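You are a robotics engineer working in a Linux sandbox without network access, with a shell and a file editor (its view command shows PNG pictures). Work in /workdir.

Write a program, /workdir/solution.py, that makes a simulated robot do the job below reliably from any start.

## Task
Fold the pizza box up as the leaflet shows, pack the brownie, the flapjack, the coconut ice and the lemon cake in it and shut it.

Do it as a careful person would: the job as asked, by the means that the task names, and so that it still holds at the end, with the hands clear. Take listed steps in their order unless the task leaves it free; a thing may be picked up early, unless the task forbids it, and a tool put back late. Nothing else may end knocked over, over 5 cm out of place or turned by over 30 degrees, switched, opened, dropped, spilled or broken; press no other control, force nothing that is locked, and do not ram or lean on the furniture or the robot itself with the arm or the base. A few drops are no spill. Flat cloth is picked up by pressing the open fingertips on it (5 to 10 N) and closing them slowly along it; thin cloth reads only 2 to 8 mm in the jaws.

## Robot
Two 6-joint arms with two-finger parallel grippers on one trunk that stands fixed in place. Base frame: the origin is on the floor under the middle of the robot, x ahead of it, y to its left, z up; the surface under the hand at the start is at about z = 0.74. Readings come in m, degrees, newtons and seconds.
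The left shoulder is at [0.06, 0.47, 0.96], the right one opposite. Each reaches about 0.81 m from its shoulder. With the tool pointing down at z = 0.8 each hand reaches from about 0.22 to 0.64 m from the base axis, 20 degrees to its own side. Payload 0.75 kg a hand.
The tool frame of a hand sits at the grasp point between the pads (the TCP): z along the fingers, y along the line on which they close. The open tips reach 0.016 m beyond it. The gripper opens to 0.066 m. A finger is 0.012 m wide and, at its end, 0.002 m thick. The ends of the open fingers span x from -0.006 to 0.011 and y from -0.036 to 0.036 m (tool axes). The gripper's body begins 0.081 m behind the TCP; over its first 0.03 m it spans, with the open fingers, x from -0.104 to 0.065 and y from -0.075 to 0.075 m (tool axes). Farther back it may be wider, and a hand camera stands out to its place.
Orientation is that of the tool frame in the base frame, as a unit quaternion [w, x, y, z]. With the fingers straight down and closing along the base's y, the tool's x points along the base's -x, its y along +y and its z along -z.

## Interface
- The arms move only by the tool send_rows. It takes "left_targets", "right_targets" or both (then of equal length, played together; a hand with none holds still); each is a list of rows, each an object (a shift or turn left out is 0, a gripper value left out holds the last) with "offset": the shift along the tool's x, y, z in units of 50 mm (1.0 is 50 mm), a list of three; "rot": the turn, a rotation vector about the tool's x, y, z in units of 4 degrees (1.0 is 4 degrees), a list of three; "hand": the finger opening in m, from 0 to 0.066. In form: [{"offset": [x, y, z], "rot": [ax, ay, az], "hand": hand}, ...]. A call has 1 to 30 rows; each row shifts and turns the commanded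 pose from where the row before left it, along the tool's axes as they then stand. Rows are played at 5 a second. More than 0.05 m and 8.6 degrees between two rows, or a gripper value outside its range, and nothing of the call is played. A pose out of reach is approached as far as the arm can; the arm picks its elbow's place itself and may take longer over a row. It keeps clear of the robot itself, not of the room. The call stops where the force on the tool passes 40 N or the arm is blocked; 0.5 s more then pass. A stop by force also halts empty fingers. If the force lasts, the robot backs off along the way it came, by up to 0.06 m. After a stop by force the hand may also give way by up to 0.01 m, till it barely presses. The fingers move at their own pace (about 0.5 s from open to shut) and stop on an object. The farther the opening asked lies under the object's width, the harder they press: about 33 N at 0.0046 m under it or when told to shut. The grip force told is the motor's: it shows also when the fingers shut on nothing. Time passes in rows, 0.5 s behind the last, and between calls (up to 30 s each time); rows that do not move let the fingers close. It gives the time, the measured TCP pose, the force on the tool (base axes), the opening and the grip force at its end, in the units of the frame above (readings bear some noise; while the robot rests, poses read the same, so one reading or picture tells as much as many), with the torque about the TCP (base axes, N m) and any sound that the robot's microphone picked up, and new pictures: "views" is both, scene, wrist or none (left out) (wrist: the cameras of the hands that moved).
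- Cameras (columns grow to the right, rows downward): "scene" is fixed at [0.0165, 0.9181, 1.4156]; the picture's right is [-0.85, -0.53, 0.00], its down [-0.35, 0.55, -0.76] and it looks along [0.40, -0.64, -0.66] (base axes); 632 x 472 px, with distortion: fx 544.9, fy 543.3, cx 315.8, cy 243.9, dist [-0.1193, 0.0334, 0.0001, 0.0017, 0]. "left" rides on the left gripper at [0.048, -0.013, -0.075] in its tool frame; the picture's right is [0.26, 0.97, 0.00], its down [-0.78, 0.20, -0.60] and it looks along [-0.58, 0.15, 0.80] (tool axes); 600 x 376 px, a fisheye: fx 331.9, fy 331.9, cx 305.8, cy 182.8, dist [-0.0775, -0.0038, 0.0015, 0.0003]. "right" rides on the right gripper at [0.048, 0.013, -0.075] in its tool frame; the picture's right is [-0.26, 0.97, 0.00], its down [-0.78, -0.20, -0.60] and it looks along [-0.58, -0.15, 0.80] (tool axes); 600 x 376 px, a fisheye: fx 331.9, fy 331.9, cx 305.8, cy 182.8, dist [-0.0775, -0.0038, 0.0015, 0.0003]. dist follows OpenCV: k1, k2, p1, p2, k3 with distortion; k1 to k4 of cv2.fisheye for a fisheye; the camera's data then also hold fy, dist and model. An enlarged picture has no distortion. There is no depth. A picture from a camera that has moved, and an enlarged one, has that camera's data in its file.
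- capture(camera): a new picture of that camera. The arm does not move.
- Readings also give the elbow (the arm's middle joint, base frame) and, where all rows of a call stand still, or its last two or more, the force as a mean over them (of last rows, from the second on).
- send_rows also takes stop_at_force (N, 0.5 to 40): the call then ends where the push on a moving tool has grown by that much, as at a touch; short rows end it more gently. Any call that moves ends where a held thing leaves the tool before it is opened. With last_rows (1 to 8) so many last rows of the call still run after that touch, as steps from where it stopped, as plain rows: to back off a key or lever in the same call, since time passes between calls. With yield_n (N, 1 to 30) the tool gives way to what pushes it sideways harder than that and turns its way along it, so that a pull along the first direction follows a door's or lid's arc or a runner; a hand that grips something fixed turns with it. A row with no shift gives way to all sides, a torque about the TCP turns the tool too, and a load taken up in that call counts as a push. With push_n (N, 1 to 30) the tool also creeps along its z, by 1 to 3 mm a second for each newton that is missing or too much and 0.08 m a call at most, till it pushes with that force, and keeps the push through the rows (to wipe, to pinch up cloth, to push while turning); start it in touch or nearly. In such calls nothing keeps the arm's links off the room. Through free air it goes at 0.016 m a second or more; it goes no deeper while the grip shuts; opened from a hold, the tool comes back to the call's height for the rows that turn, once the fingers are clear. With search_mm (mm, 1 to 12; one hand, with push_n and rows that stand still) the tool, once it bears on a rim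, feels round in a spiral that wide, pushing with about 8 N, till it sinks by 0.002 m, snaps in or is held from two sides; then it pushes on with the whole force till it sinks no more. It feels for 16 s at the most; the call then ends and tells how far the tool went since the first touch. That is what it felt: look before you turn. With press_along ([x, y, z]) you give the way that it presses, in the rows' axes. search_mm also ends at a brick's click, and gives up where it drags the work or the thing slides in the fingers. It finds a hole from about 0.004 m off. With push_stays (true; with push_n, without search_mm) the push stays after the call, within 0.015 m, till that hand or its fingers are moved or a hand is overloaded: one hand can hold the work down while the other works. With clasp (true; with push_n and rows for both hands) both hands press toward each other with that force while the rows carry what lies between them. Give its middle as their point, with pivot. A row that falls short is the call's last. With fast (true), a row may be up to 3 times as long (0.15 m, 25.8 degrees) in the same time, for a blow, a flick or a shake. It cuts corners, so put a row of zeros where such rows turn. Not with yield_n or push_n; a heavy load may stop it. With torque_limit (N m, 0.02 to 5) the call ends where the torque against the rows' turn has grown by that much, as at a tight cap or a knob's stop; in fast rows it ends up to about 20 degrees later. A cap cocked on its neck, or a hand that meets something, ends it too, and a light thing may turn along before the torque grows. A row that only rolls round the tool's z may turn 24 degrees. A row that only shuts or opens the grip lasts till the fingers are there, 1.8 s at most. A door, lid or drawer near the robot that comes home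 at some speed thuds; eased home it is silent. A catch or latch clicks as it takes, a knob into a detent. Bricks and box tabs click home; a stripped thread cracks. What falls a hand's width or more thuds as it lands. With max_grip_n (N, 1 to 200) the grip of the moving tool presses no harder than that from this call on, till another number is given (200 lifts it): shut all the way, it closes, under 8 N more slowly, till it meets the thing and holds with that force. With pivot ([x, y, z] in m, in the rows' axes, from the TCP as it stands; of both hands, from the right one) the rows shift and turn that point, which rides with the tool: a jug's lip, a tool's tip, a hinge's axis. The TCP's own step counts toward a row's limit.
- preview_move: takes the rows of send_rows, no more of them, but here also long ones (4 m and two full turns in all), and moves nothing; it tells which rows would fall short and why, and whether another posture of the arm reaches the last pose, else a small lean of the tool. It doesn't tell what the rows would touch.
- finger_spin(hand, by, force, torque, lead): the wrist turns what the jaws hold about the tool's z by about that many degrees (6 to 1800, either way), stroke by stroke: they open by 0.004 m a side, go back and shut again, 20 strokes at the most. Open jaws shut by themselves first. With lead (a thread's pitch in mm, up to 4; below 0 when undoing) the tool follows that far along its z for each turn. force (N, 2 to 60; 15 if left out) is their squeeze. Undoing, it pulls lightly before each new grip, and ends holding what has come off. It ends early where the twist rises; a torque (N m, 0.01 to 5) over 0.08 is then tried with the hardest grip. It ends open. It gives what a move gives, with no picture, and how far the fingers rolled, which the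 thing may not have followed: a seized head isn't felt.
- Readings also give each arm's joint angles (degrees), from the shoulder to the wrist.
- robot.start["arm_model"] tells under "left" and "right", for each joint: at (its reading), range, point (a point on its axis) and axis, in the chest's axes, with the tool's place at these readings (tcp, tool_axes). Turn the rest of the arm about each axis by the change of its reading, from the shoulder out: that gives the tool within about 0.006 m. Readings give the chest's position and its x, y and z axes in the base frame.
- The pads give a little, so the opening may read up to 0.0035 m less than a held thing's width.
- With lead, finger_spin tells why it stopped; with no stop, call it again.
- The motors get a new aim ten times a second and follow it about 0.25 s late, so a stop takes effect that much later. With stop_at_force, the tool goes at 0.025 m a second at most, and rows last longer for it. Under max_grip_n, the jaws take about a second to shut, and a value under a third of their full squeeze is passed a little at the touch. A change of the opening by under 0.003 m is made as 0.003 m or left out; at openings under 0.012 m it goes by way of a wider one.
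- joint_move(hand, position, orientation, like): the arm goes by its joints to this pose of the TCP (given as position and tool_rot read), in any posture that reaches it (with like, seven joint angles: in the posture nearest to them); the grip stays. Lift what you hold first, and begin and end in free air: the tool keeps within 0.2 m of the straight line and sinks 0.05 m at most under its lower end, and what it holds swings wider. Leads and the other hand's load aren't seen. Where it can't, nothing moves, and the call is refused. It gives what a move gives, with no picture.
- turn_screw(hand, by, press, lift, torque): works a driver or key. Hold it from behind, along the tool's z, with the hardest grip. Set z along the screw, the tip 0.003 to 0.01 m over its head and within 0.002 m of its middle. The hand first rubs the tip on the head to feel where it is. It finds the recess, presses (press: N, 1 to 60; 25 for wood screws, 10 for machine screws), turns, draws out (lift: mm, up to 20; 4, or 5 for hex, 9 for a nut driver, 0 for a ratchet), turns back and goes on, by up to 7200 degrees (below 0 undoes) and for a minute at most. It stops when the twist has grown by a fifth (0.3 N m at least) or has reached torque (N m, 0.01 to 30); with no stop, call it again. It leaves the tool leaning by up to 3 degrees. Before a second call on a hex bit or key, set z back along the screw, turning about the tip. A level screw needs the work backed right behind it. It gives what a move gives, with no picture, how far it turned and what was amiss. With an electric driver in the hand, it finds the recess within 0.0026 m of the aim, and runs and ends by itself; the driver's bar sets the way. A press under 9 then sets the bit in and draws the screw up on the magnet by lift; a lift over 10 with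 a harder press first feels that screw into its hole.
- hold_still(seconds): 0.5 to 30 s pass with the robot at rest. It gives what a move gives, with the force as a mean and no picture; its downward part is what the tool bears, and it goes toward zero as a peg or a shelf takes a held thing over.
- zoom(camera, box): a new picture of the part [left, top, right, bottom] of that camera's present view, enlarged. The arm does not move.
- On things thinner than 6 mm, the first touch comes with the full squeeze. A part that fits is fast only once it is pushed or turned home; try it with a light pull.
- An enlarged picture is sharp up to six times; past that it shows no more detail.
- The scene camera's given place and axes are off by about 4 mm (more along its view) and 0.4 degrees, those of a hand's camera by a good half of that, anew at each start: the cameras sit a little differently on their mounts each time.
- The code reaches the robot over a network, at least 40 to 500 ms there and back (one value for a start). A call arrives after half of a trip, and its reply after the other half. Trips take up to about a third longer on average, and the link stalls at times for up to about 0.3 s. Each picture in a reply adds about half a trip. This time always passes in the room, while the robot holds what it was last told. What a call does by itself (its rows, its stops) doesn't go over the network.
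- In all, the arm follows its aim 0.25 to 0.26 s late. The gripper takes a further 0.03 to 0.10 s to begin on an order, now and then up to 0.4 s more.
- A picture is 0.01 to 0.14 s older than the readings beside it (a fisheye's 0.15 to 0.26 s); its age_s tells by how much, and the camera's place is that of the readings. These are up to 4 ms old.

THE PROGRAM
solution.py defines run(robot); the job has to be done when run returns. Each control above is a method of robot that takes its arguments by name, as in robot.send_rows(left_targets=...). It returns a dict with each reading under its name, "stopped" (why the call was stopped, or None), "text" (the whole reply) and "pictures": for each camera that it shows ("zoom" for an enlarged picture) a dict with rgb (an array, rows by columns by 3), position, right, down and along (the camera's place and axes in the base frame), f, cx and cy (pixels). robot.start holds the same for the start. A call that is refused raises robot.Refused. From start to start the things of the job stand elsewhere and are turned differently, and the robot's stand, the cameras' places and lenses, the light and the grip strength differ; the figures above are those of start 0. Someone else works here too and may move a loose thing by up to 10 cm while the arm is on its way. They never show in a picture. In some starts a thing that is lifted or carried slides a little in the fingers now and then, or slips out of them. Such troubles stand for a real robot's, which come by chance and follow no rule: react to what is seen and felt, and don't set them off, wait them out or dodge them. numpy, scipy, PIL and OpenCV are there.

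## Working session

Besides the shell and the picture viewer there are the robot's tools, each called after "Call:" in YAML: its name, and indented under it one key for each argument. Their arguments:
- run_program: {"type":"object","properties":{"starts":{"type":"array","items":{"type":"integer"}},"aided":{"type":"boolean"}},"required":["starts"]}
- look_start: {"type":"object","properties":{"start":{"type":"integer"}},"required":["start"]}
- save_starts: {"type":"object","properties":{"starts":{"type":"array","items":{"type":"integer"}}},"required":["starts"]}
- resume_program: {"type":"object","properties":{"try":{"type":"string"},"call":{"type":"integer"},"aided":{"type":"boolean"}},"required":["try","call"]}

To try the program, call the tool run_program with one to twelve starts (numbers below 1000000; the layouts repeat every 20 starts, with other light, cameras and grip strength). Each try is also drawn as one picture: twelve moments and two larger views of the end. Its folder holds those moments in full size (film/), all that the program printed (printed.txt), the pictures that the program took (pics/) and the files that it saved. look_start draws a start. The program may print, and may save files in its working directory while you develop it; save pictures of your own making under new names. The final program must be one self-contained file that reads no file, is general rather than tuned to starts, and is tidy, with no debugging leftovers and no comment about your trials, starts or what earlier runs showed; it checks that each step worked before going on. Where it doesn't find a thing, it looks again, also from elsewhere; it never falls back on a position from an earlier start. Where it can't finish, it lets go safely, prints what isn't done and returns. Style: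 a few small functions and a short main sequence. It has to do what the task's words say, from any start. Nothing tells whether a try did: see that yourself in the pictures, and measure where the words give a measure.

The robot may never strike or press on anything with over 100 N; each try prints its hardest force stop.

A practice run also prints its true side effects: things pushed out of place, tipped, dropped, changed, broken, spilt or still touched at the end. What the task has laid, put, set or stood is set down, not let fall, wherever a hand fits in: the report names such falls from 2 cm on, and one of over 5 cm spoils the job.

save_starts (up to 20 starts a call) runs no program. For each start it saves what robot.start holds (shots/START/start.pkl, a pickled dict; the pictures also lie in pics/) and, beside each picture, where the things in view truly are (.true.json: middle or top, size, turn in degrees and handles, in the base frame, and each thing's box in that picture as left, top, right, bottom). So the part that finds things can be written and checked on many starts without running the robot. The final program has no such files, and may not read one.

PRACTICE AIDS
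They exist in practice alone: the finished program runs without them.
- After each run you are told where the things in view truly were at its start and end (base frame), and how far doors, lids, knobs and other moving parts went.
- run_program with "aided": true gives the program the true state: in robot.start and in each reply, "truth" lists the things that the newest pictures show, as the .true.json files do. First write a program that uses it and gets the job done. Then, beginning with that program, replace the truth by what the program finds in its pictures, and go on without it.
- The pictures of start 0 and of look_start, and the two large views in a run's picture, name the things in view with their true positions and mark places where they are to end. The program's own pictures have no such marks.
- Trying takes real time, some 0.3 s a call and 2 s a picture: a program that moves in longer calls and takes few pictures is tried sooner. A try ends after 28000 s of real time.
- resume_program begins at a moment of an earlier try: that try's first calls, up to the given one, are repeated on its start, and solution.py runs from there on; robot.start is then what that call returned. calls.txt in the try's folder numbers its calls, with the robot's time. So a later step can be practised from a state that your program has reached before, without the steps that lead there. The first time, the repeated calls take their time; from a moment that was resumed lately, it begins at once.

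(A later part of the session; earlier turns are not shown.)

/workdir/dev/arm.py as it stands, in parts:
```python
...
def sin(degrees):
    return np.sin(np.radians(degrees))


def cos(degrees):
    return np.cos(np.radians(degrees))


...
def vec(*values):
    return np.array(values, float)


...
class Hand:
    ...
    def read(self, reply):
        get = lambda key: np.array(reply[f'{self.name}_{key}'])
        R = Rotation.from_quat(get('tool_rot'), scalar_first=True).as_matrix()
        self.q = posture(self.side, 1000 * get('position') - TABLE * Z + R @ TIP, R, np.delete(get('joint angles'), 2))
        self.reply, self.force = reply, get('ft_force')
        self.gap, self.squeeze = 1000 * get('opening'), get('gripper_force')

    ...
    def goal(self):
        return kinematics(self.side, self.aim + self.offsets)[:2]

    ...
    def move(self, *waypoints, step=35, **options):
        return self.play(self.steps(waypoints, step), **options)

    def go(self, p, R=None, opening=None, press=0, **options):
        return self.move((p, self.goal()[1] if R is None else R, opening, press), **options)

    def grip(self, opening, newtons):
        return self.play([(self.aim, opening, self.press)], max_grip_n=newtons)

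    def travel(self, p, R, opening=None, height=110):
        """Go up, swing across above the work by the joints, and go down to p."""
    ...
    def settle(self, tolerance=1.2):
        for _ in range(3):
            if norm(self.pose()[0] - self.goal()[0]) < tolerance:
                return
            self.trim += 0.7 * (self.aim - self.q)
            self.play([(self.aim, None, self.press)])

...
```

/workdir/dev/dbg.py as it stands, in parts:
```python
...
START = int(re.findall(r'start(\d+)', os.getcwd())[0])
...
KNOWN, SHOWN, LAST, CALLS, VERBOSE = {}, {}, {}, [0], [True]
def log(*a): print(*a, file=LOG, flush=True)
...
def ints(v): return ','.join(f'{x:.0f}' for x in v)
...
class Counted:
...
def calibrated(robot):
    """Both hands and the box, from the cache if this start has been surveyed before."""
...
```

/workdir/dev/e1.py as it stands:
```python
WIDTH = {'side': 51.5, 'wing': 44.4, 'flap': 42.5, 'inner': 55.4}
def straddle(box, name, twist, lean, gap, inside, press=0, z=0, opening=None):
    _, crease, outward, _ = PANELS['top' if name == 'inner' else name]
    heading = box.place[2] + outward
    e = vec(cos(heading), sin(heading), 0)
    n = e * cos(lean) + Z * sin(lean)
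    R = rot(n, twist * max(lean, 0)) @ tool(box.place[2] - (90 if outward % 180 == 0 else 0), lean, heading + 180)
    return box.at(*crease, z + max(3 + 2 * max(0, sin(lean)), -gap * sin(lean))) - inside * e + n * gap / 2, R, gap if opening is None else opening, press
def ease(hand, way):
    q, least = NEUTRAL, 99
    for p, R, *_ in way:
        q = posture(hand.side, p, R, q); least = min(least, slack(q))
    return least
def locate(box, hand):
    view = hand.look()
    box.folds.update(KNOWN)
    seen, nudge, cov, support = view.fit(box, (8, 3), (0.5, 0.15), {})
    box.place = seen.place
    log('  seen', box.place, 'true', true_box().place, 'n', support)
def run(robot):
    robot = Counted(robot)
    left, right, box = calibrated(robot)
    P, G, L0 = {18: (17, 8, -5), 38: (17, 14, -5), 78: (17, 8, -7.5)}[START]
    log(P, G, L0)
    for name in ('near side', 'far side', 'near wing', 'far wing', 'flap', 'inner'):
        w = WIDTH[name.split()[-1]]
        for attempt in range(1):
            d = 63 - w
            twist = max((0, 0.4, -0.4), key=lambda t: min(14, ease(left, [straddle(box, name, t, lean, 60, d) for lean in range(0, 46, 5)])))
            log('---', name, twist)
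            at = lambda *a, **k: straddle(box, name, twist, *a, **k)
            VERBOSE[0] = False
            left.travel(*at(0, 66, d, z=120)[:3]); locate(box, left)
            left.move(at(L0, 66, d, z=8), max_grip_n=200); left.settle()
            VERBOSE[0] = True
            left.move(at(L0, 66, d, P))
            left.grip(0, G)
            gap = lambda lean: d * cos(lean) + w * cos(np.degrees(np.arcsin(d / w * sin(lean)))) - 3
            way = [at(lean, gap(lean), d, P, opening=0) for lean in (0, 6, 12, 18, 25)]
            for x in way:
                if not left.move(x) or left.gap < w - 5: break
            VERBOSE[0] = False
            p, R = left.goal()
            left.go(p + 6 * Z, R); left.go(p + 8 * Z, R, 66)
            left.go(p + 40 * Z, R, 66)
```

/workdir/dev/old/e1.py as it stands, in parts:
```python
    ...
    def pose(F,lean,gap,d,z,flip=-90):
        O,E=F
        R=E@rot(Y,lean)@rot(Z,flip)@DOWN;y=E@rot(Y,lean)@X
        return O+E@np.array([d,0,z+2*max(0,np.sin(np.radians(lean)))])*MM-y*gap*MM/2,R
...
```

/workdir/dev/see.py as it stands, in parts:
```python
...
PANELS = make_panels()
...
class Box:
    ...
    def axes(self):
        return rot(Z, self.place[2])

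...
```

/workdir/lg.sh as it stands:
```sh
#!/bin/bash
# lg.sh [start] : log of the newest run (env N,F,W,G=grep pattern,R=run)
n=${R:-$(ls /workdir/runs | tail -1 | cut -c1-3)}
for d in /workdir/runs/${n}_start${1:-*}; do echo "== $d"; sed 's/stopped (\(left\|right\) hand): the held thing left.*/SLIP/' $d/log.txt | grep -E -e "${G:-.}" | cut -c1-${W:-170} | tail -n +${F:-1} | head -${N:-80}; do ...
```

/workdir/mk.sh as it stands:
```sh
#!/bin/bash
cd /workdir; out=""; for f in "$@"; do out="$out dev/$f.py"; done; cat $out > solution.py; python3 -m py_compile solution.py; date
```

```bash
cd /workdir && W=90 N=50 ./lg.sh | grep -v seen | sed 's/ @[-0-9,]*//'
```

```text
== /workdir/runs/021_start18
17 8 -5
--- near side 0
l#12 e-2,1,1 F-0,5,28 M13,99 a1,2 g65.5/0 
l#13 e-13,-0,-0 F-9,6,32 M2,48 a8,13 g42.0/7 [389,190,2] 
l#14 e-1,-2,1 F-4,3,22 M10,-1 a2,2 g22.0/3 [394,187,2] 
--- far side 0
l#25 e-0,2,1 F-7,2,21 M3,-49 a10,-1 g64.4/0 
l#26 e9,2,0 F6,-3,15 M-2,5 a3,-16 g43.4/7 [396,187,2] 
l#27 e5,6,2 F6,-3,10 M3,34 a4,-5 g43.0/7 FS=4 [389,188,3] 
--- near wing 0
l#36 e-4,1,-0 F-1,1,34 M-10,122 a4,5 g65.5/0 
l#38 e1,-0,0 F2,0,2 M3,4 a-2,-2 g63.7/0 
l#39 e2,2,0 F-2,1,22 M6,-12 a-1,1 g35.7/6 
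--- far wing 0.4
l#47 e0,1,0 F-5,-1,20 M3,-54 a1,1 g64.8/0 
l#48 e7,2,-1 F7,-1,12 M3,-1 a0,-13 g40.3/7 [383,189,3] 
l#49 e-0,4,1 F6,0,10 M0,26 a1,-3 g39.9/8 fw=4 [376,189,4] 
l#50 e-1,4,-1 F6,1,9 M-3,28 a-3,6 g39.9/8 fw=9 [377,188,5] 
l#51 e-3,3,-2 F5,2,9 M-5,33 a-7,8 g39.9/7 fw=14 [379,187,6] 
l#52 e-11,2,-6 F-0,2,6 M7,10 a-6,15 g18.5/0 fw=0 [380,187,5] 
--- flap 0
l#60 e-5,1,-0 F-4,-2,27 M85,14 a1,7 g64.8/0 
l#61 e-6,14,-1 F-2,9,20 M38,6 a9,2 g38.1/6 [381,188,5] 
l#62 e-3,3,-0 F0,1,13 M0,2 a0,2 g24.8/4 [385,181,5] 
--- inner 0
l#71 e-1,0,2 F-3,6,22 M-49,7 a5,1 g64.0/0 
l#72 e0,-10,1 F6,-10,15 M-10,9 a-14,-8 g41.3/7 [385,180,5] 
l#73 e-3,-6,2 F3,-6,11 M28,6 a5,-9 g41.3/7 I=3 [385,188,4] 
== /workdir/runs/021_start38
17 14 -5
--- near side 0
l#12 e-3,3,1 F0,4,24 M7,78 a7,5 g65.6/0 
l#13 e-14,2,-0 F-10,6,31 M15,33 a13,14 g40.4/12 [387,189,2] 
l#14 e-4,-2,1 F-5,4,22 M18,-21 a4,4 g31.8/0 [396,184,2] 
--- far side 0
l#24 e1,2,1 F-6,1,20 M-2,-48 a7,-5 g64.5/0 
l#25 e8,2,-0 F6,-4,16 M9,26 a2,-16 g43.5/12 [396,184,2] 
l#26 e5,6,2 F4,-2,10 M0,37 a1,-5 g42.5/12 FS=4 [390,185,3] 
--- near wing 0
l#37 e-4,-0,0 F-2,-0,25 M-2,90 a-1,4 g66.0/0 
l#39 e0,0,0 F-1,1,5 M4,-13 a1,-1 g42.8/0 [381,186,3] 
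l#40 e-11,-1,0 F-14,-0,34 M17,-65 a2,13 g39.5/13 nw=5 [381,185,2] 
l#41 e-11,-0,-0 F-12,-2,26 M14,-55 a1,13 g39.5/12 nw=11 
l#42 e-11,-0,-1 F-11,-1,24 M11,-47 a2,13 g39.4/14 nw=17 
l#43 e-3,2,-3 F-2,0,3 M3,0 a3,-1 g35.4/0 nw=3 [386,186,2] 
--- far wing 0.4
l#52 e-1,2,1 F-7,-1,21 M0,-54 a2,1 g64.9/0 
l#53 e7,2,-1 F6,-1,13 M1,13 a3,-12 g39.8/13 [385,186,3] 
l#54 e2,3,1 F6,2,10 M0,24 a2,-2 g39.8/12 fw=4 [381,185,3] 
l#55 e1,3,-1 F4,1,10 M-10,33 a-1,4 g39.8/13 fw=9 [382,185,4] 
l#56 e-0,3,-2 F4,2,12 M-5,36 a-7,6 g39.8/12 fw=14 [383,183,4] 
l#57 e-8,2,-7 F0,2,5 M4,-1 a-8,14 g13.3/0 fw=0 [385,184,4] 
--- flap 0
l#68 e-3,0,-0 F-2,-1,22 M71,21 a4,4 g65.1/0 
l#69 e-3,9,-1 F-2,8,16 M-7,5 a7,-1 g35.5/12 [386,183,3] 
l#70 e0,-2,1 F2,2,12 M-34,8 a-3,-5 g35.4/11 fl=4 [390,169,4] 
--- inner 0
== /workdir/runs/021_start78
17 8 -7.5
--- near side 0
l#12 e-3,2,1 F-2,5,27 M2,93 a2,8 g66.0/0 
l#14 e1,-0,0 F-0,1,2 M1,-4 a-1,-2 g42.5/0 
l#15 e-4,-0,1 F-4,3,21 M11,-3 a5,3 g23.2/4 [396,190,3] 
--- far side 0
l#26 e3,4,1 F-5,1,19 M-5,-55 a10,-6 g65.1/0 
l#27 e11,7,-2 F8,-3,13 M3,-7 a10,-20 g26.0/8 [391,191,3] 
l#28 e2,9,1 F1,1,9 M0,-1 a9,-2 g13.6/2 [383,192,3] 
--- near wing 0
l#39 e-5,1,0 F1,0,13 M-3,54 a-0,7 g66.0/0 
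l#40 e-17,1,-2 F-11,-7,28 M-18,84 a4,23 g41.5/4 
l#41 e-3,2,0 F-2,-1,3 M-2,-1 a-6,3 g18.0/0 [384,192,2] 
--- far wing 0.4
l#49 e-0,-0,0 F-6,-1,23 M3,-56 a2,-0 g64.5/0 
l#50 e8,1,-2 F6,-1,12 M-1,-15 a0,-17 g24.8/7 [380,193,4] 
l#51 e-1,2,0 F2,1,9 M5,0 a3,-1 g13.9/2 [375,192,5] 
--- flap 0
l#59 e-4,0,-0 F-5,-3,30 M89,21 a0,4 g65.1/0 
l#60 e-5,16,-3 F-3,12,19 M52,19 a14,1 g29.5/5 
l#61 e-2,4,-0 F0,2,14 M-2,5 a1,1 g18.3/2 [378,182,5] 
--- inner 0
l#70 e0,-1,2 F1,3,21 M-50,8 a-2,-3 g64.5/0 
l#71 e-2,-10,-0 F6,-9,16 M-10,0 a-18,-11 g25.1/7 [376,189,5] 
l#72 e-5,-7,2 F3,-8,11 M31,7 a-2,-8 g23.6/7 [375,196,4] 
```

```bash
cd /workdir && for s in 58 38; do R=020 W=90 N=70 G='^--|/[1-9][0-9]? |=|SLIP' ./lg.sh $s | grep -v 'seen' | sed 's/ @[-0-9,]*//'| head -42; done; R=019 W=90 N=70 G='^--|/[1-9][0-9]? |=|SLIP' ./lg.sh 78 | grep -v seen | sed 's/ @[-0-9,]*//' | head -24
```

```text
== /workdir/runs/020_start58
--- near side 0
l#11 e-0,-0,0 F-1,-0,2 g58.7/3 [390,190,2] 
--- near side 0
l#24 e0,0,1 F-2,2,21 g59.8/14 [394,190,3] 
l#25 e-3,2,-3 F-8,-1,21 g47.2/15 NS=45 [402,187,1] 
l#26 e2,-4,2 F-1,0,-1 g13.0/0 NS=20 [407,187,1] 
--- far side 0
l#37 e1,2,1 F-1,0,18 g59.8/13 [409,187,1] 
l#39 e1,1,5 F-0,1,-1 g0.0/23 
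--- far side 0
l#47 e0,3,1 F2,-2,17 g58.7/13 [405,188,3] 
l#49 e-1,0,-2 F-1,-0,-1 g0.0/24 
--- near wing 0
l#57 e-2,1,-0 F-5,3,30 g59.0/14 [400,188,4] 
l#58 e-5,1,-3 F-3,-1,8 g42.8/0 nw=46 [403,187,2] 
l#59 e1,-0,-2 F1,0,-2 g20.2/0 nw=26 [404,187,2] 
--- far wing 0.4
l#69 e-0,1,0 F4,1,18 g60.1/14 [405,187,2] 
--- far wing 0.4
l#82 e-0,3,0 F1,-1,16 g60.5/13 [407,187,3] 
l#84 e2,0,1 F0,1,-2 g0.0/21 
--- flap 0
l#93 e-3,1,-0 F-2,-1,24 g60.5/14 [409,190,4] 
l#95 e0,-1,-2 F0,1,-2 g0.0/8 
--- flap 0
l#103 e-4,0,-0 F-5,-2,24 g60.5/13 [411,191,5] 
l#104 e-6,1,-4 F2,5,11 g41.0/0 fl=38 [420,180,7] 
l#105 e2,-1,-1 F0,0,-0 g17.6/0 fl=26 [420,178,7] 
--- inner 0
== /workdir/runs/020_start38
--- near side 0
l#12 e1,-0,1 F-1,4,26 g61.4/5 [391,190,3] 
--- near side 0
l#24 e-4,0,1 F-4,3,26 g58.6/5 [385,195,1] 
l#25 e-3,-0,-1 F-8,-3,23 g53.7/7 NS=48 [389,191,-1] 
l#27 e-0,0,0 F-1,1,0 g22.9/0 NS=19 [391,191,-1] 
--- far side 0
l#37 e1,2,1 F-2,-1,20 g60.0/6 [394,191,-1] 
l#38 e-11,8,-14 F-0,-0,0 g0.0/25 [393,193,0] 
l#39 e1,0,1 F-1,-1,-1 g0.0/25 
--- far side 0
l#50 e-1,2,2 F2,-1,19 g60.5/8 [395,193,0] 
--- near wing 0
l#61 e-3,1,0 F-4,3,28 g64.0/7 
--- near wing 0
l#72 e-3,1,0 F-2,1,31 g65.0/8 
--- far wing 0.4
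l#85 e-0,0,0 F-1,1,19 g62.7/5 [393,193,1] 
--- far wing 0.4
l#95 e-1,2,0 F4,-1,17 g63.0/8 [394,194,1] 
l#96 e-16,3,-14 F1,-0,1 g0.0/16 [396,194,2] 
l#97 e2,-1,-2 F-1,1,-2 g0.0/16 
--- flap 0
l#108 e-2,-2,0 F-0,0,20 g60.8/9 
--- flap 0
l#120 e-1,-2,0 F0,-0,17 g60.3/9 
--- inner 0
l#133 e-0,-3,2 F2,-2,19 g56.5/7 [397,188,4] 
--- inner 0
l#144 e-1,-2,2 F-0,-1,19 g58.0/8 [402,190,1] 
== /workdir/runs/019_start78
--- near side
l#64 e-1,1,1 F-6,5,34 g59.2/16 [391,191,3] 
l#65 e0,5,-5 F-13,-7,36 g47.7/7 NS=42 [401,185,-3] 
l#66 e1,5,-5 F-12,-7,36 g48.0/7 
l#67 e1,6,-5 F-12,-6,36 g48.0/7 [402,185,-3] 
l#69 e-0,-0,0 F-0,0,0 g45.6/0 NS=20 [406,187,-2] 
--- near wing
l#78 e-3,1,0 F-7,2,27 g56.7/9 [405,187,-2] 
l#79 e-5,2,-6 F-14,-2,26 g41.8/0 nw=7 [406,186,-3] 
l#83 e1,-0,2 F1,0,-1 g65.4/0 lid=-2 [405,187,-1 tilt46] 
--- near wing
l#84 e-1,1,-0 F-0,-1,-2 g65.4/0 B=-2 lid=-4 [394,188,-1 tilt59] 
l#87 e-2,1,3 F0,0,1 g65.4/0 nw=9 lid=0 [432,185,-3] 
l#91 e-2,1,0 F-3,-0,32 g65.4/0 nw=2 [432,185,-3 tilt1] 
l#92 e-0,1,-0 F-7,2,29 g53.9/0 B=-0 [428,185,-3 tilt1] 
l#96 e2,-1,0 F-2,0,-2 g43.4/0 nw=6 [430,184,-4] 
--- flap
l#104 e-2,2,-1 F-2,0,37 g60.8/22 [431,185,-4] 
--- flap
```

```bash
cd /workdir && python3 - <<'EOF'
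s=open('dev/e1.py').read()
i=s.index('def run(')
s=s[:i]+'''def run(robot):
    robot = Counted(robot)
    left, right, box = calibrated(robot)
    P, L0 = 19, -2.6
    for name, G, mode in {18: [('near side', 6, 'hold'), ('near side', 14, 'hold'), ('near side', 28, 'hold'), ('near wing', 10, 'fine'), ('far side', 10, 'fine')],
                    78: [('far side', 10, 'hold'), ('far side', 10, 'rock'), ('near side', 10, 'rock'), ('near side', 20, 'fine'), ('far side', 20, 'fine')]}[START]:
        w = WIDTH[name.split()[-1]]
        d = 63 - w
        twist = max((0, 0.4, -0.4), key=lambda t: min(14, ease(left, [straddle(box, name, t, lean, 60, d) for lean in range(0, 46, 5)])))
        log('---', name, G, mode)
        at = lambda *a, **k: straddle(box, name, twist, *a, **k)
        VERBOSE[0] = False
        left.travel(*at(0, 66, d, z=120)[:3]); locate(box, left)
        left.move(at(L0, 66, d, z=8), max_grip_n=200); left.settle()
        left.move(at(L0, 66, d, P))
        left.grip(0, G)
        def tell():
            e = box.axes() @ vec(*PANELS[name][1], 0); e = box.axes() @ X * np.sign(PANELS[name][1][0])
            p, R = left.pose(); n = R[:, 1] * np.sign(R[:, 1] @ e)
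            log(f't{left.reply["t"]:.1f} lean {np.degrees(np.arcsin(n[2])):.1f} th {KNOWN[name]:.1f} g{left.gap:.1f}/{left.squeeze:.0f} zA {(p - n * left.gap / 2)[2]:.1f} zO {(p + n * left.gap / 2)[2]:.1f} F{ints(left.force)}')
        tell()
        gap = lambda lean: d * cos(lean) + w * cos(np.degrees(np.arcsin(d / w * sin(lean)))) - 3
        for lean in {'hold': (5, 5, 5, 5, 5, 5), 'rock': (5, 0, 5, 0, 5, 0, 5), 'fine': (0, 3, 6, 9, 12, 15, 18, 21, 24)}[mode]:
            left.move(at(lean, gap(lean), d, P, opening=0)); tell()
            if left.gap < w - 6: break
        p, R = left.goal()
        left.go(p + 6 * Z, R); left.go(p + 8 * Z, R, 66)
        left.go(p + 40 * Z, R, 66)
'''
open('dev/e1.py','w').write(s)
EOF
./mk.sh arm see cal dbg e1
```

```text
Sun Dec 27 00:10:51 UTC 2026
```

Call:
run_program:
  starts: [18,78]
  aided: true

```text
start 18: the program ran to its end; ended at 108 s after 85 calls; force stops 0; side effects: none; picture: runs/022_start18/film.png
truly, at the start (base frame, m): pizza box middle [0.392, 0.191, 0.741], turned 3.0 degrees; brownie middle [0.499, -0.299, 0.759], turned -117.0 degrees; pizza box inside top [0.392, 0.192, 0.743], turned 3.0 degrees; flapjack middle [0.537, -0.222, 0.759], turned -115.0 degrees; coconut ice middle [0.409, -0.255, 0.759], turned -113.0 degrees; lemon cake middle [0.448, -0.178, 0.759], turned -116.0 degrees; pizza box left front ear middle [0.285, 0.068, 0.741], turned to -0.0 degrees (shut 90.0, open 0.0); square cake slab middle [0.473, -0.238, 0.744], turned -116.0 degrees; pizza box front wall middle [0.397, 0.074, 0.741], turned to -0.0 degrees (shut 90.0, open 0.0); pizza box wall top middle [0.398, 0.045, 0.741], turned to -0.0 degrees (shut 90.0, open 0.0); pizza box left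 side middle [0.28, 0.186, 0.741], turned to 0.0 degrees (shut 90.0, open 0.0); pizza box inner wall middle [0.399, 0.016, 0.741], turned to 0.0 degrees (shut 90.0, open 0.0); pizza box right front ear middle [0.509, 0.078, 0.741], turned to -0.0 degrees (shut 90.0, open 0.0); pizza box left back ear middle [0.275, 0.302, 0.741], turned to 0.0 degrees (shut 90.0, open 0.0); pizza box right side middle [0.504, 0.196, 0.741], turned to 0.0 degrees (shut 90.0, open 0.0); pizza box back wall middle [0.386, 0.308, 0.741], turned to -0.0 degrees (shut 90.0, open 0.0)
truly, at the end (base frame, m): pizza box middle [0.394, 0.185, 0.741], turned 3.0 degrees; brownie middle [0.499, -0.299, 0.759], turned -117.0 degrees; pizza box inside top [0.394, 0.186, 0.743], turned 3.0 degrees; flapjack middle [0.537, -0.222, 0.759], turned -115.0 degrees; coconut ice middle [0.409, -0.255, 0.759], turned -113.0 degrees; lemon cake middle [0.448, -0.178, 0.759], turned -116.0 degrees; pizza box right side middle [0.506, 0.19, 0.742], turned to 0.1 degrees (shut 90.0, open 0.0); pizza box right front ear middle [0.512, 0.073, 0.742], turned to 0.1 degrees (shut 90.0, open 0.0); pizza box right back ear middle [0.501, 0.307, 0.742], turned to 0.4 degrees (shut 90.0, open 0.0); pizza box front wall middle [0.4, 0.067, 0.742], turned to 0.1 degrees (shut 90.0, open 0.0); pizza box back wall middle [0.389, 0.302, 0.741], turned to -0.0 degrees (shut 90.0, open 0.0); pizza box wall top middle [0.401, 0.039, 0.742], turned to -0.0 degrees (shut 90.0, open 0.0); pizza box inner wall middle [0.403, 0.01, 0.742], turned to -0.0 degrees (shut 90.0, open 0.0); pizza box left side middle [0.282, 0.179, 0.742], turned to 0.1 degrees (shut 90.0, open 0.0); pizza box left front ear middle [0.288, 0.062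, 0.742], turned to 0.3 degrees (shut 90.0, open 0.0); pizza box right lid wing middle [0.485, 0.422, 0.742], turned to 0.1 degrees (shut 90.0, open 0.0)
truly, parts that move: pizza box left front ear turns from 90 (shut) to 0 (open) degrees: -0 at the start, -0 to 0.3 on the way, 0.3 at the end; pizza box front wall turns from 90 (shut) to 0 (open) degrees: -0 at the start, -0 to 0.2 on the way, 0.1 at the end; pizza box wall top turns from 90 (shut) to 0 (open) degrees: -0 at the start, -0 to -0 on the way, -0 at the end; pizza box left side turns from 90 (shut) to 0 (open) degrees: 0 at the start, 0 to 9.2 on the way, 0.1 at the end; pizza box inner wall turns from 90 (shut) to 0 (open) degrees: 0 at the start, 0 to 0 on the way, -0 at the end; pizza box right front ear turns from 90 (shut) to 0 (open) degrees: -0 at the start, -0 to 0.1 on the way, 0.1 at the end; pizza box left back ear turns from 90 (shut) to 0 (open) degrees: 0 at the start, 0 to 0.2 on the way, 0.2 at the end; pizza box right side turns from 90 (shut) to 0 (open) degrees: 0 at the start, 0 to 15.3 on the way, 0.1 at the end

start 78: the program ran to its end; ended at 111 s after 91 calls; force stops 0; side effects: none; picture: runs/022_start78/film.png
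truly, at the start (base frame, m): pizza box middle [0.392, 0.191, 0.741], turned 3.0 degrees; brownie middle [0.499, -0.299, 0.759], turned -117.0 degrees; pizza box inside top [0.392, 0.192, 0.743], turned 3.0 degrees; flapjack middle [0.537, -0.222, 0.759], turned -115.0 degrees; coconut ice middle [0.409, -0.255, 0.759], turned -113.0 degrees; lemon cake middle [0.448, -0.178, 0.759], turned -116.0 degrees; square cake slab middle [0.473, -0.238, 0.744], turned -116.0 degrees; pizza box left front ear middle [0.285, 0.068, 0.741], turned to -0.0 degrees (shut 90.0, open 0.0); pizza box wall top middle [0.398, 0.045, 0.741], turned to -0.0 degrees (shut 90.0, open 0.0); pizza box inner wall middle [0.399, 0.016, 0.741], turned to 0.0 degrees (shut 90.0, open 0.0); pizza box front wall middle [0.397, 0.074, 0.741], turned to -0.0 degrees (shut 90.0, open 0.0); pizza box left side middle [0.28, 0.186, 0.741], turned to 0.0 degrees (shut 90.0, open 0.0); pizza box right front ear middle [0.509, 0.078, 0.741], turned to -0.0 degrees (shut 90.0, open 0.0); pizza box left back ear middle [0.275, 0.302, 0.741], turned to 0.0 degrees (shut 90.0, open 0.0); pizza box right side middle [0.504, 0.196, 0.741], turned to 0.0 degrees (shut 90.0, open 0.0); pizza box back wall middle [0.386, 0.308, 0.741], turned to -0.0 degrees (shut 90.0, open 0.0)
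truly, at the end (base frame, m): pizza box middle [0.391, 0.185, 0.742], turned 0.0 degrees; brownie middle [0.499, -0.299, 0.759], turned -117.0 degrees; pizza box inside top [0.391, 0.186, 0.743], turned 0.0 degrees; flapjack middle [0.537, -0.222, 0.759], turned -115.0 degrees; coconut ice middle [0.409, -0.255, 0.759], turned -113.0 degrees; lemon cake middle [0.448, -0.178, 0.759], turned -116.0 degrees; pizza box right side middle [0.503, 0.185, 0.741], turned to -0.0 degrees (shut 90.0, open 0.0); pizza box right front ear middle [0.504, 0.068, 0.742], turned to 0.5 degrees (shut 90.0, open 0.0); pizza box right back ear middle [0.502, 0.302, 0.742], turned to 0.4 degrees (shut 90.0, open 0.0); pizza box front wall middle [0.392, 0.067, 0.742], turned to 0.3 degrees (shut 90.0, open 0.0); pizza box back wall middle [0.39, 0.302, 0.742], turned to 0.0 degrees (shut 90.0, open 0.0); pizza box wall top middle [0.392, 0.038, 0.742], turned to -0.1 degrees (shut 90.0, open 0.0); pizza box inner wall middle [0.392, 0.01, 0.742], turned to -0.1 degrees (shut 90.0, open 0.0); pizza box left side middle [0.279, 0.184, 0.744], turned to 5.5 degrees (shut 90.0, open 0.0); pizza box right lid wing middle [0.492, 0.418, 0.742], turned to 0.1 degrees (shut 90.0, open 0.0); pizza box left front ear middle [0.28, 0.066, 0.744], turned to 0.1 degrees (shut 90.0, open 0.0)
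truly, parts that move: pizza box left front ear turns from 90 (shut) to 0 (open) degrees: -0 at the start, -0 to 0.2 on the way, 0.1 at the end; pizza box wall top turns from 90 (shut) to 0 (open) degrees: -0 at the start, -0.1 to -0 on the way, -0.1 at the end; pizza box inner wall turns from 90 (shut) to 0 (open) degrees: 0 at the start, -0.1 to 0 on the way, -0.1 at the end; pizza box front wall turns from 90 (shut) to 0 (open) degrees: -0 at the start, -0 to 0.6 on the way, 0.3 at the end; pizza box left side turns from 90 (shut) to 0 (open) degrees: 0 at the start, 0 to 24 on the way, 5.5 at the end; pizza box right front ear turns from 90 (shut) to 0 (open) degrees: -0 at the start, -0 to 0.5 on the way, 0.5 at the end; pizza box left back ear turns from 90 (shut) to 0 (open) degrees: 0 at the start, 0 to 0.1 on the way, 0.1 at the end; pizza box right side turns from 90 (shut) to 0 (open) degrees: 0 at the start, 0 to 9.6 on the way, -0 at the end
```

```bash
cd /workdir && W=90 N=60 ./lg.sh | grep -v seen | sed 's/ @[-0-9,]*//'
```

```text
== /workdir/runs/022_start18
--- near side 6 hold
t18.1 lean -2.5 th 0.0 g64.4/4 zA 4.2 zO 1.4 F-2,6,31
t20.2 lean 3.7 th 0.1 g32.2/0 zA 4.3 zO 6.4 F3,2,16
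--- near side 14 hold
t36.1 lean -2.5 th 0.1 g58.4/12 zA 4.3 zO 1.7 F-2,4,26
t36.9 lean 5.1 th 9.0 g58.1/12 zA 4.1 zO 9.3 F-8,6,26
t37.7 lean 5.3 th 9.2 g57.7/12 zA 4.1 zO 9.4 F-7,7,25
t38.5 lean 5.3 th 9.2 g57.7/13 zA 4.1 zO 9.4 F-8,7,26
t39.3 lean 5.3 th 9.2 g57.7/13 zA 4.1 zO 9.4 F-7,6,24
t40.0 lean 5.3 th 9.2 g57.7/13 zA 4.1 zO 9.4 F-7,6,25
t40.9 lean 5.3 th 9.1 g57.7/12 zA 4.1 zO 9.4 F-8,6,24
--- near side 28 hold
t57.0 lean -2.4 th 0.6 g50.4/26 zA 4.1 zO 2.0 F-6,4,26
t58.5 lean 4.2 th -0.0 g0.0/20 zA 4.3 zO 4.3 F2,1,10
--- near wing 10 fine
t73.5 lean -2.8 th 0.3 g58.4/10 zA 2.9 zO 0.0 F-1,1,31
t74.2 lean 0.3 th 4.5 g58.1/9 zA 2.8 zO 3.1 F-10,2,27
t75.0 lean 3.2 th 8.4 g58.1/9 zA 2.9 zO 6.1 F-9,2,27
t75.8 lean 6.3 th 12.6 g57.7/8 zA 2.9 zO 9.2 F-10,1,27
t77.1 lean 9.3 th 16.8 g57.4/9 zA 2.8 zO 12.1 F-10,2,28
t77.9 lean 12.1 th 20.6 g57.0/9 zA 3.3 zO 15.2 F-11,-0,29
t78.7 lean 15.4 th 25.1 g56.7/8 zA 2.9 zO 18.0 F-11,0,30
t79.7 lean 18.1 th 28.9 g56.3/10 zA 3.2 zO 20.7 F-9,1,29
t80.5 lean 21.3 th 33.1 g55.6/8 zA 3.1 zO 23.3 F-11,-0,30
t81.3 lean 24.1 th 37.1 g54.9/9 zA 3.5 zO 25.9 F-9,1,27
--- far side 10 fine
t98.4 lean -2.4 th 0.0 g60.5/8 zA 3.9 zO 1.3 F-2,-0,19
t99.7 lean 0.4 th 3.4 g59.2/10 zA 4.2 zO 4.6 F7,-4,10
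t100.5 lean 2.8 th 6.3 g59.2/9 zA 4.3 zO 7.2 F6,-3,10
t101.4 lean 5.5 th 9.4 g58.8/9 zA 4.4 zO 10.0 F7,-3,11
t102.2 lean 7.9 th 12.2 g58.8/9 zA 4.3 zO 12.4 F6,-2,10
t102.9 lean 10.6 th 15.3 g58.4/8 zA 4.7 zO 15.4 F5,-1,10
t104.6 lean 12.7 th 0.1 g33.9/0 zA 4.5 zO 12.0 F-2,1,14
== /workdir/runs/022_start78
--- far side 10 hold
t17.1 lean -2.3 th 0.1 g61.1/9 zA 3.7 zO 1.3 F-5,2,28
t18.0 lean 5.0 th 9.2 g60.5/8 zA 4.3 zO 9.6 F7,-4,13
t18.8 lean 5.3 th 9.4 g60.5/8 zA 4.3 zO 9.8 F8,-3,14
t19.6 lean 5.3 th 9.4 g60.5/8 zA 4.3 zO 9.8 F7,-3,14
t20.9 lean 5.4 th 9.6 g60.5/10 zA 4.3 zO 10.0 F6,-2,14
t21.7 lean 5.4 th 9.6 g60.5/9 zA 4.3 zO 10.0 F6,-3,14
t22.5 lean 5.4 th 9.6 g60.5/10 zA 4.3 zO 10.0 F6,-2,15
--- far side 10 rock
t37.0 lean -2.4 th 0.2 g61.1/9 zA 3.8 zO 1.2 F0,-0,22
t38.5 lean 5.1 th 9.3 g60.5/9 zA 4.3 zO 9.6 F8,-2,11
t39.3 lean 0.2 th 3.0 g60.5/9 zA 3.7 zO 3.9 F-2,2,23
t40.1 lean 4.6 th 8.3 g60.1/8 zA 4.1 zO 8.9 F4,-1,14
t40.9 lean 0.3 th 3.1 g60.5/9 zA 3.9 zO 4.3 F-3,2,25
t41.7 lean 4.5 th 8.2 g60.1/8 zA 4.4 zO 9.1 F4,-2,14
t42.5 lean 0.2 th 2.9 g60.5/9 zA 3.9 zO 4.1 F-4,2,25
t43.3 lean 4.8 th 8.5 g60.1/8 zA 4.3 zO 9.3 F4,-1,15
--- near side 10 rock
t60.3 lean -2.6 th 0.0 g59.2/9 zA 4.0 zO 1.3 F-2,2,25
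t61.1 lean 4.6 th 8.7 g58.9/7 zA 4.0 zO 8.8 F-9,5,26
t61.9 lean 0.6 th 3.7 g58.9/10 zA 4.1 zO 4.8 F-5,2,19
t62.7 lean 4.9 th 8.9 g58.6/9 zA 4.3 zO 9.3 F-10,5,26
t63.5 lean 0.6 th 3.7 g58.9/10 zA 4.2 zO 4.8 F-4,1,15
t64.3 lean 4.8 th 8.7 g58.6/9 zA 4.2 zO 9.1 F-8,5,24
t65.1 lean 0.5 th 3.6 g58.9/10 zA 4.5 zO 5.1 F-2,0,15
t65.9 lean 4.5 th 8.2 g58.6/10 zA 4.2 zO 8.8 F-8,3,22
--- near side 20 fine
t81.7 lean -2.6 th 0.4 g59.5/17 zA 4.1 zO 1.5 F-1,3,22
t83.0 lean 0.5 th 4.0 g57.3/19 zA 4.0 zO 4.5 F-8,6,24
t83.8 lean 3.1 th 7.0 g57.3/19 zA 4.3 zO 7.4 F-9,6,22
t84.6 lean 5.7 th 10.0 g57.0/19 zA 4.2 zO 9.9 F-8,5,22
t85.9 lean 8.8 th 11.7 g49.3/14 zA 4.5 zO 12.1 F-10,3,22
t86.7 lean 11.3 th 13.6 g48.4/17 zA 4.3 zO 13.8 F-9,4,21
t87.5 lean 14.0 th 16.3 g48.4/17 zA 4.5 zO 16.1 F-9,2,19
t88.4 lean 16.6 th 18.9 g48.4/20 zA 4.5 zO 18.3 F-8,-0,18
t89.2 lean 19.1 th 21.4 g48.4/19 zA 4.6 zO 20.4 F-8,-1,18
t90.0 lean 21.7 th 24.0 g48.4/20 zA 4.8 zO 22.7 F-10,-1,18
--- far side 20 fine
t107.2 lean -2.0 th 1.2 g48.0/18 zA 4.0 zO 2.3 F-1,1,21
t108.9 lean 0.3 th -0.0 g22.6/4 zA 4.3 zO 4.4 F1,0,14
```

```bash
cd /workdir && ls && wc -l dev/*.py && cat mk.sh lg.sh show.py tmp/lib.py
```

```text
__pycache__
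cache
dev
lg.sh
mk.sh
pics
runs
shots
show.py
solution.py
start0
tmp
  222 dev/arm.py
   62 dev/cal.py
   89 dev/dbg.py
   47 dev/e1.py
  173 dev/see.py
  593 total
#!/bin/bash
cd /workdir; out=""; for f in "$@"; do out="$out dev/$f.py"; done; cat $out > solution.py; python3 -m py_compile solution.py; date
#!/bin/bash
# lg.sh [start] : log of the newest run (env N,F,W,G=grep pattern,R=run)
n=${R:-$(ls /workdir/runs | tail -1 | cut -c1-3)}
for d in /workdir/runs/${n}_start${1:-*}; do echo "== $d"; sed 's/stopped (\(left\|right\) hand): the held thing left.*/SLIP/' $d/log.txt | grep -E -e "${G:-.}" | cut -c1-${W:-170} | tail -n +${F:-1} | head -${N:-80}; done
#!/usr/bin/env python3
"""show.py RUNGLOB [pattern] [from] [count]: contact sheet of a run's pictures -> tmp/a.png"""
import sys;sys.path.insert(0,'/workdir/tmp')
from viz import *
import re,os
d=sorted(glob.glob('/workdir/runs/'+sys.argv[1]+'*'))[-1] if sys.argv[1]!='last' else max(glob.glob('/workdir/runs/*'),key=lambda x:(os.path.basename(x)[:3],os.path.getmtime(x)))
pat=sys.argv[2] if len(sys.argv)>2 else '.';a=int(sys.argv[3]) if len(sys.argv)>3 else 0;n=int(sys.argv[4]) if len(sys.argv)>4 else 9
fs=[f for f in sorted(glob.glob(d+'/pics/*.png'))+sorted(glob.glob(d+'/*.png')) if re.search(pat,os.path.basename(f)) and not os.path.basename(f).startswith(('000','film'))]
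print(d,len(fs));fs=fs[a:][:n];ims=[]
for f in fs:
    im=cv2.imread(f);cv2.putText(im,os.path.basename(f)[:-4],(5,22),0,.7,(0,255,0),2);ims.append(im)
k=len(ims);sheet(ims,3 if k<=9 and k!=4 else 4,size=(500,374) if k<=9 and k!=4 else (400,300))
import sys,glob,pickle,os
for f in ('arm','see','cal'): exec(open(f'/workdir/dev/{f}.py').read())
np.set_printoptions(suppress=True, linewidth=200, precision=2)
```

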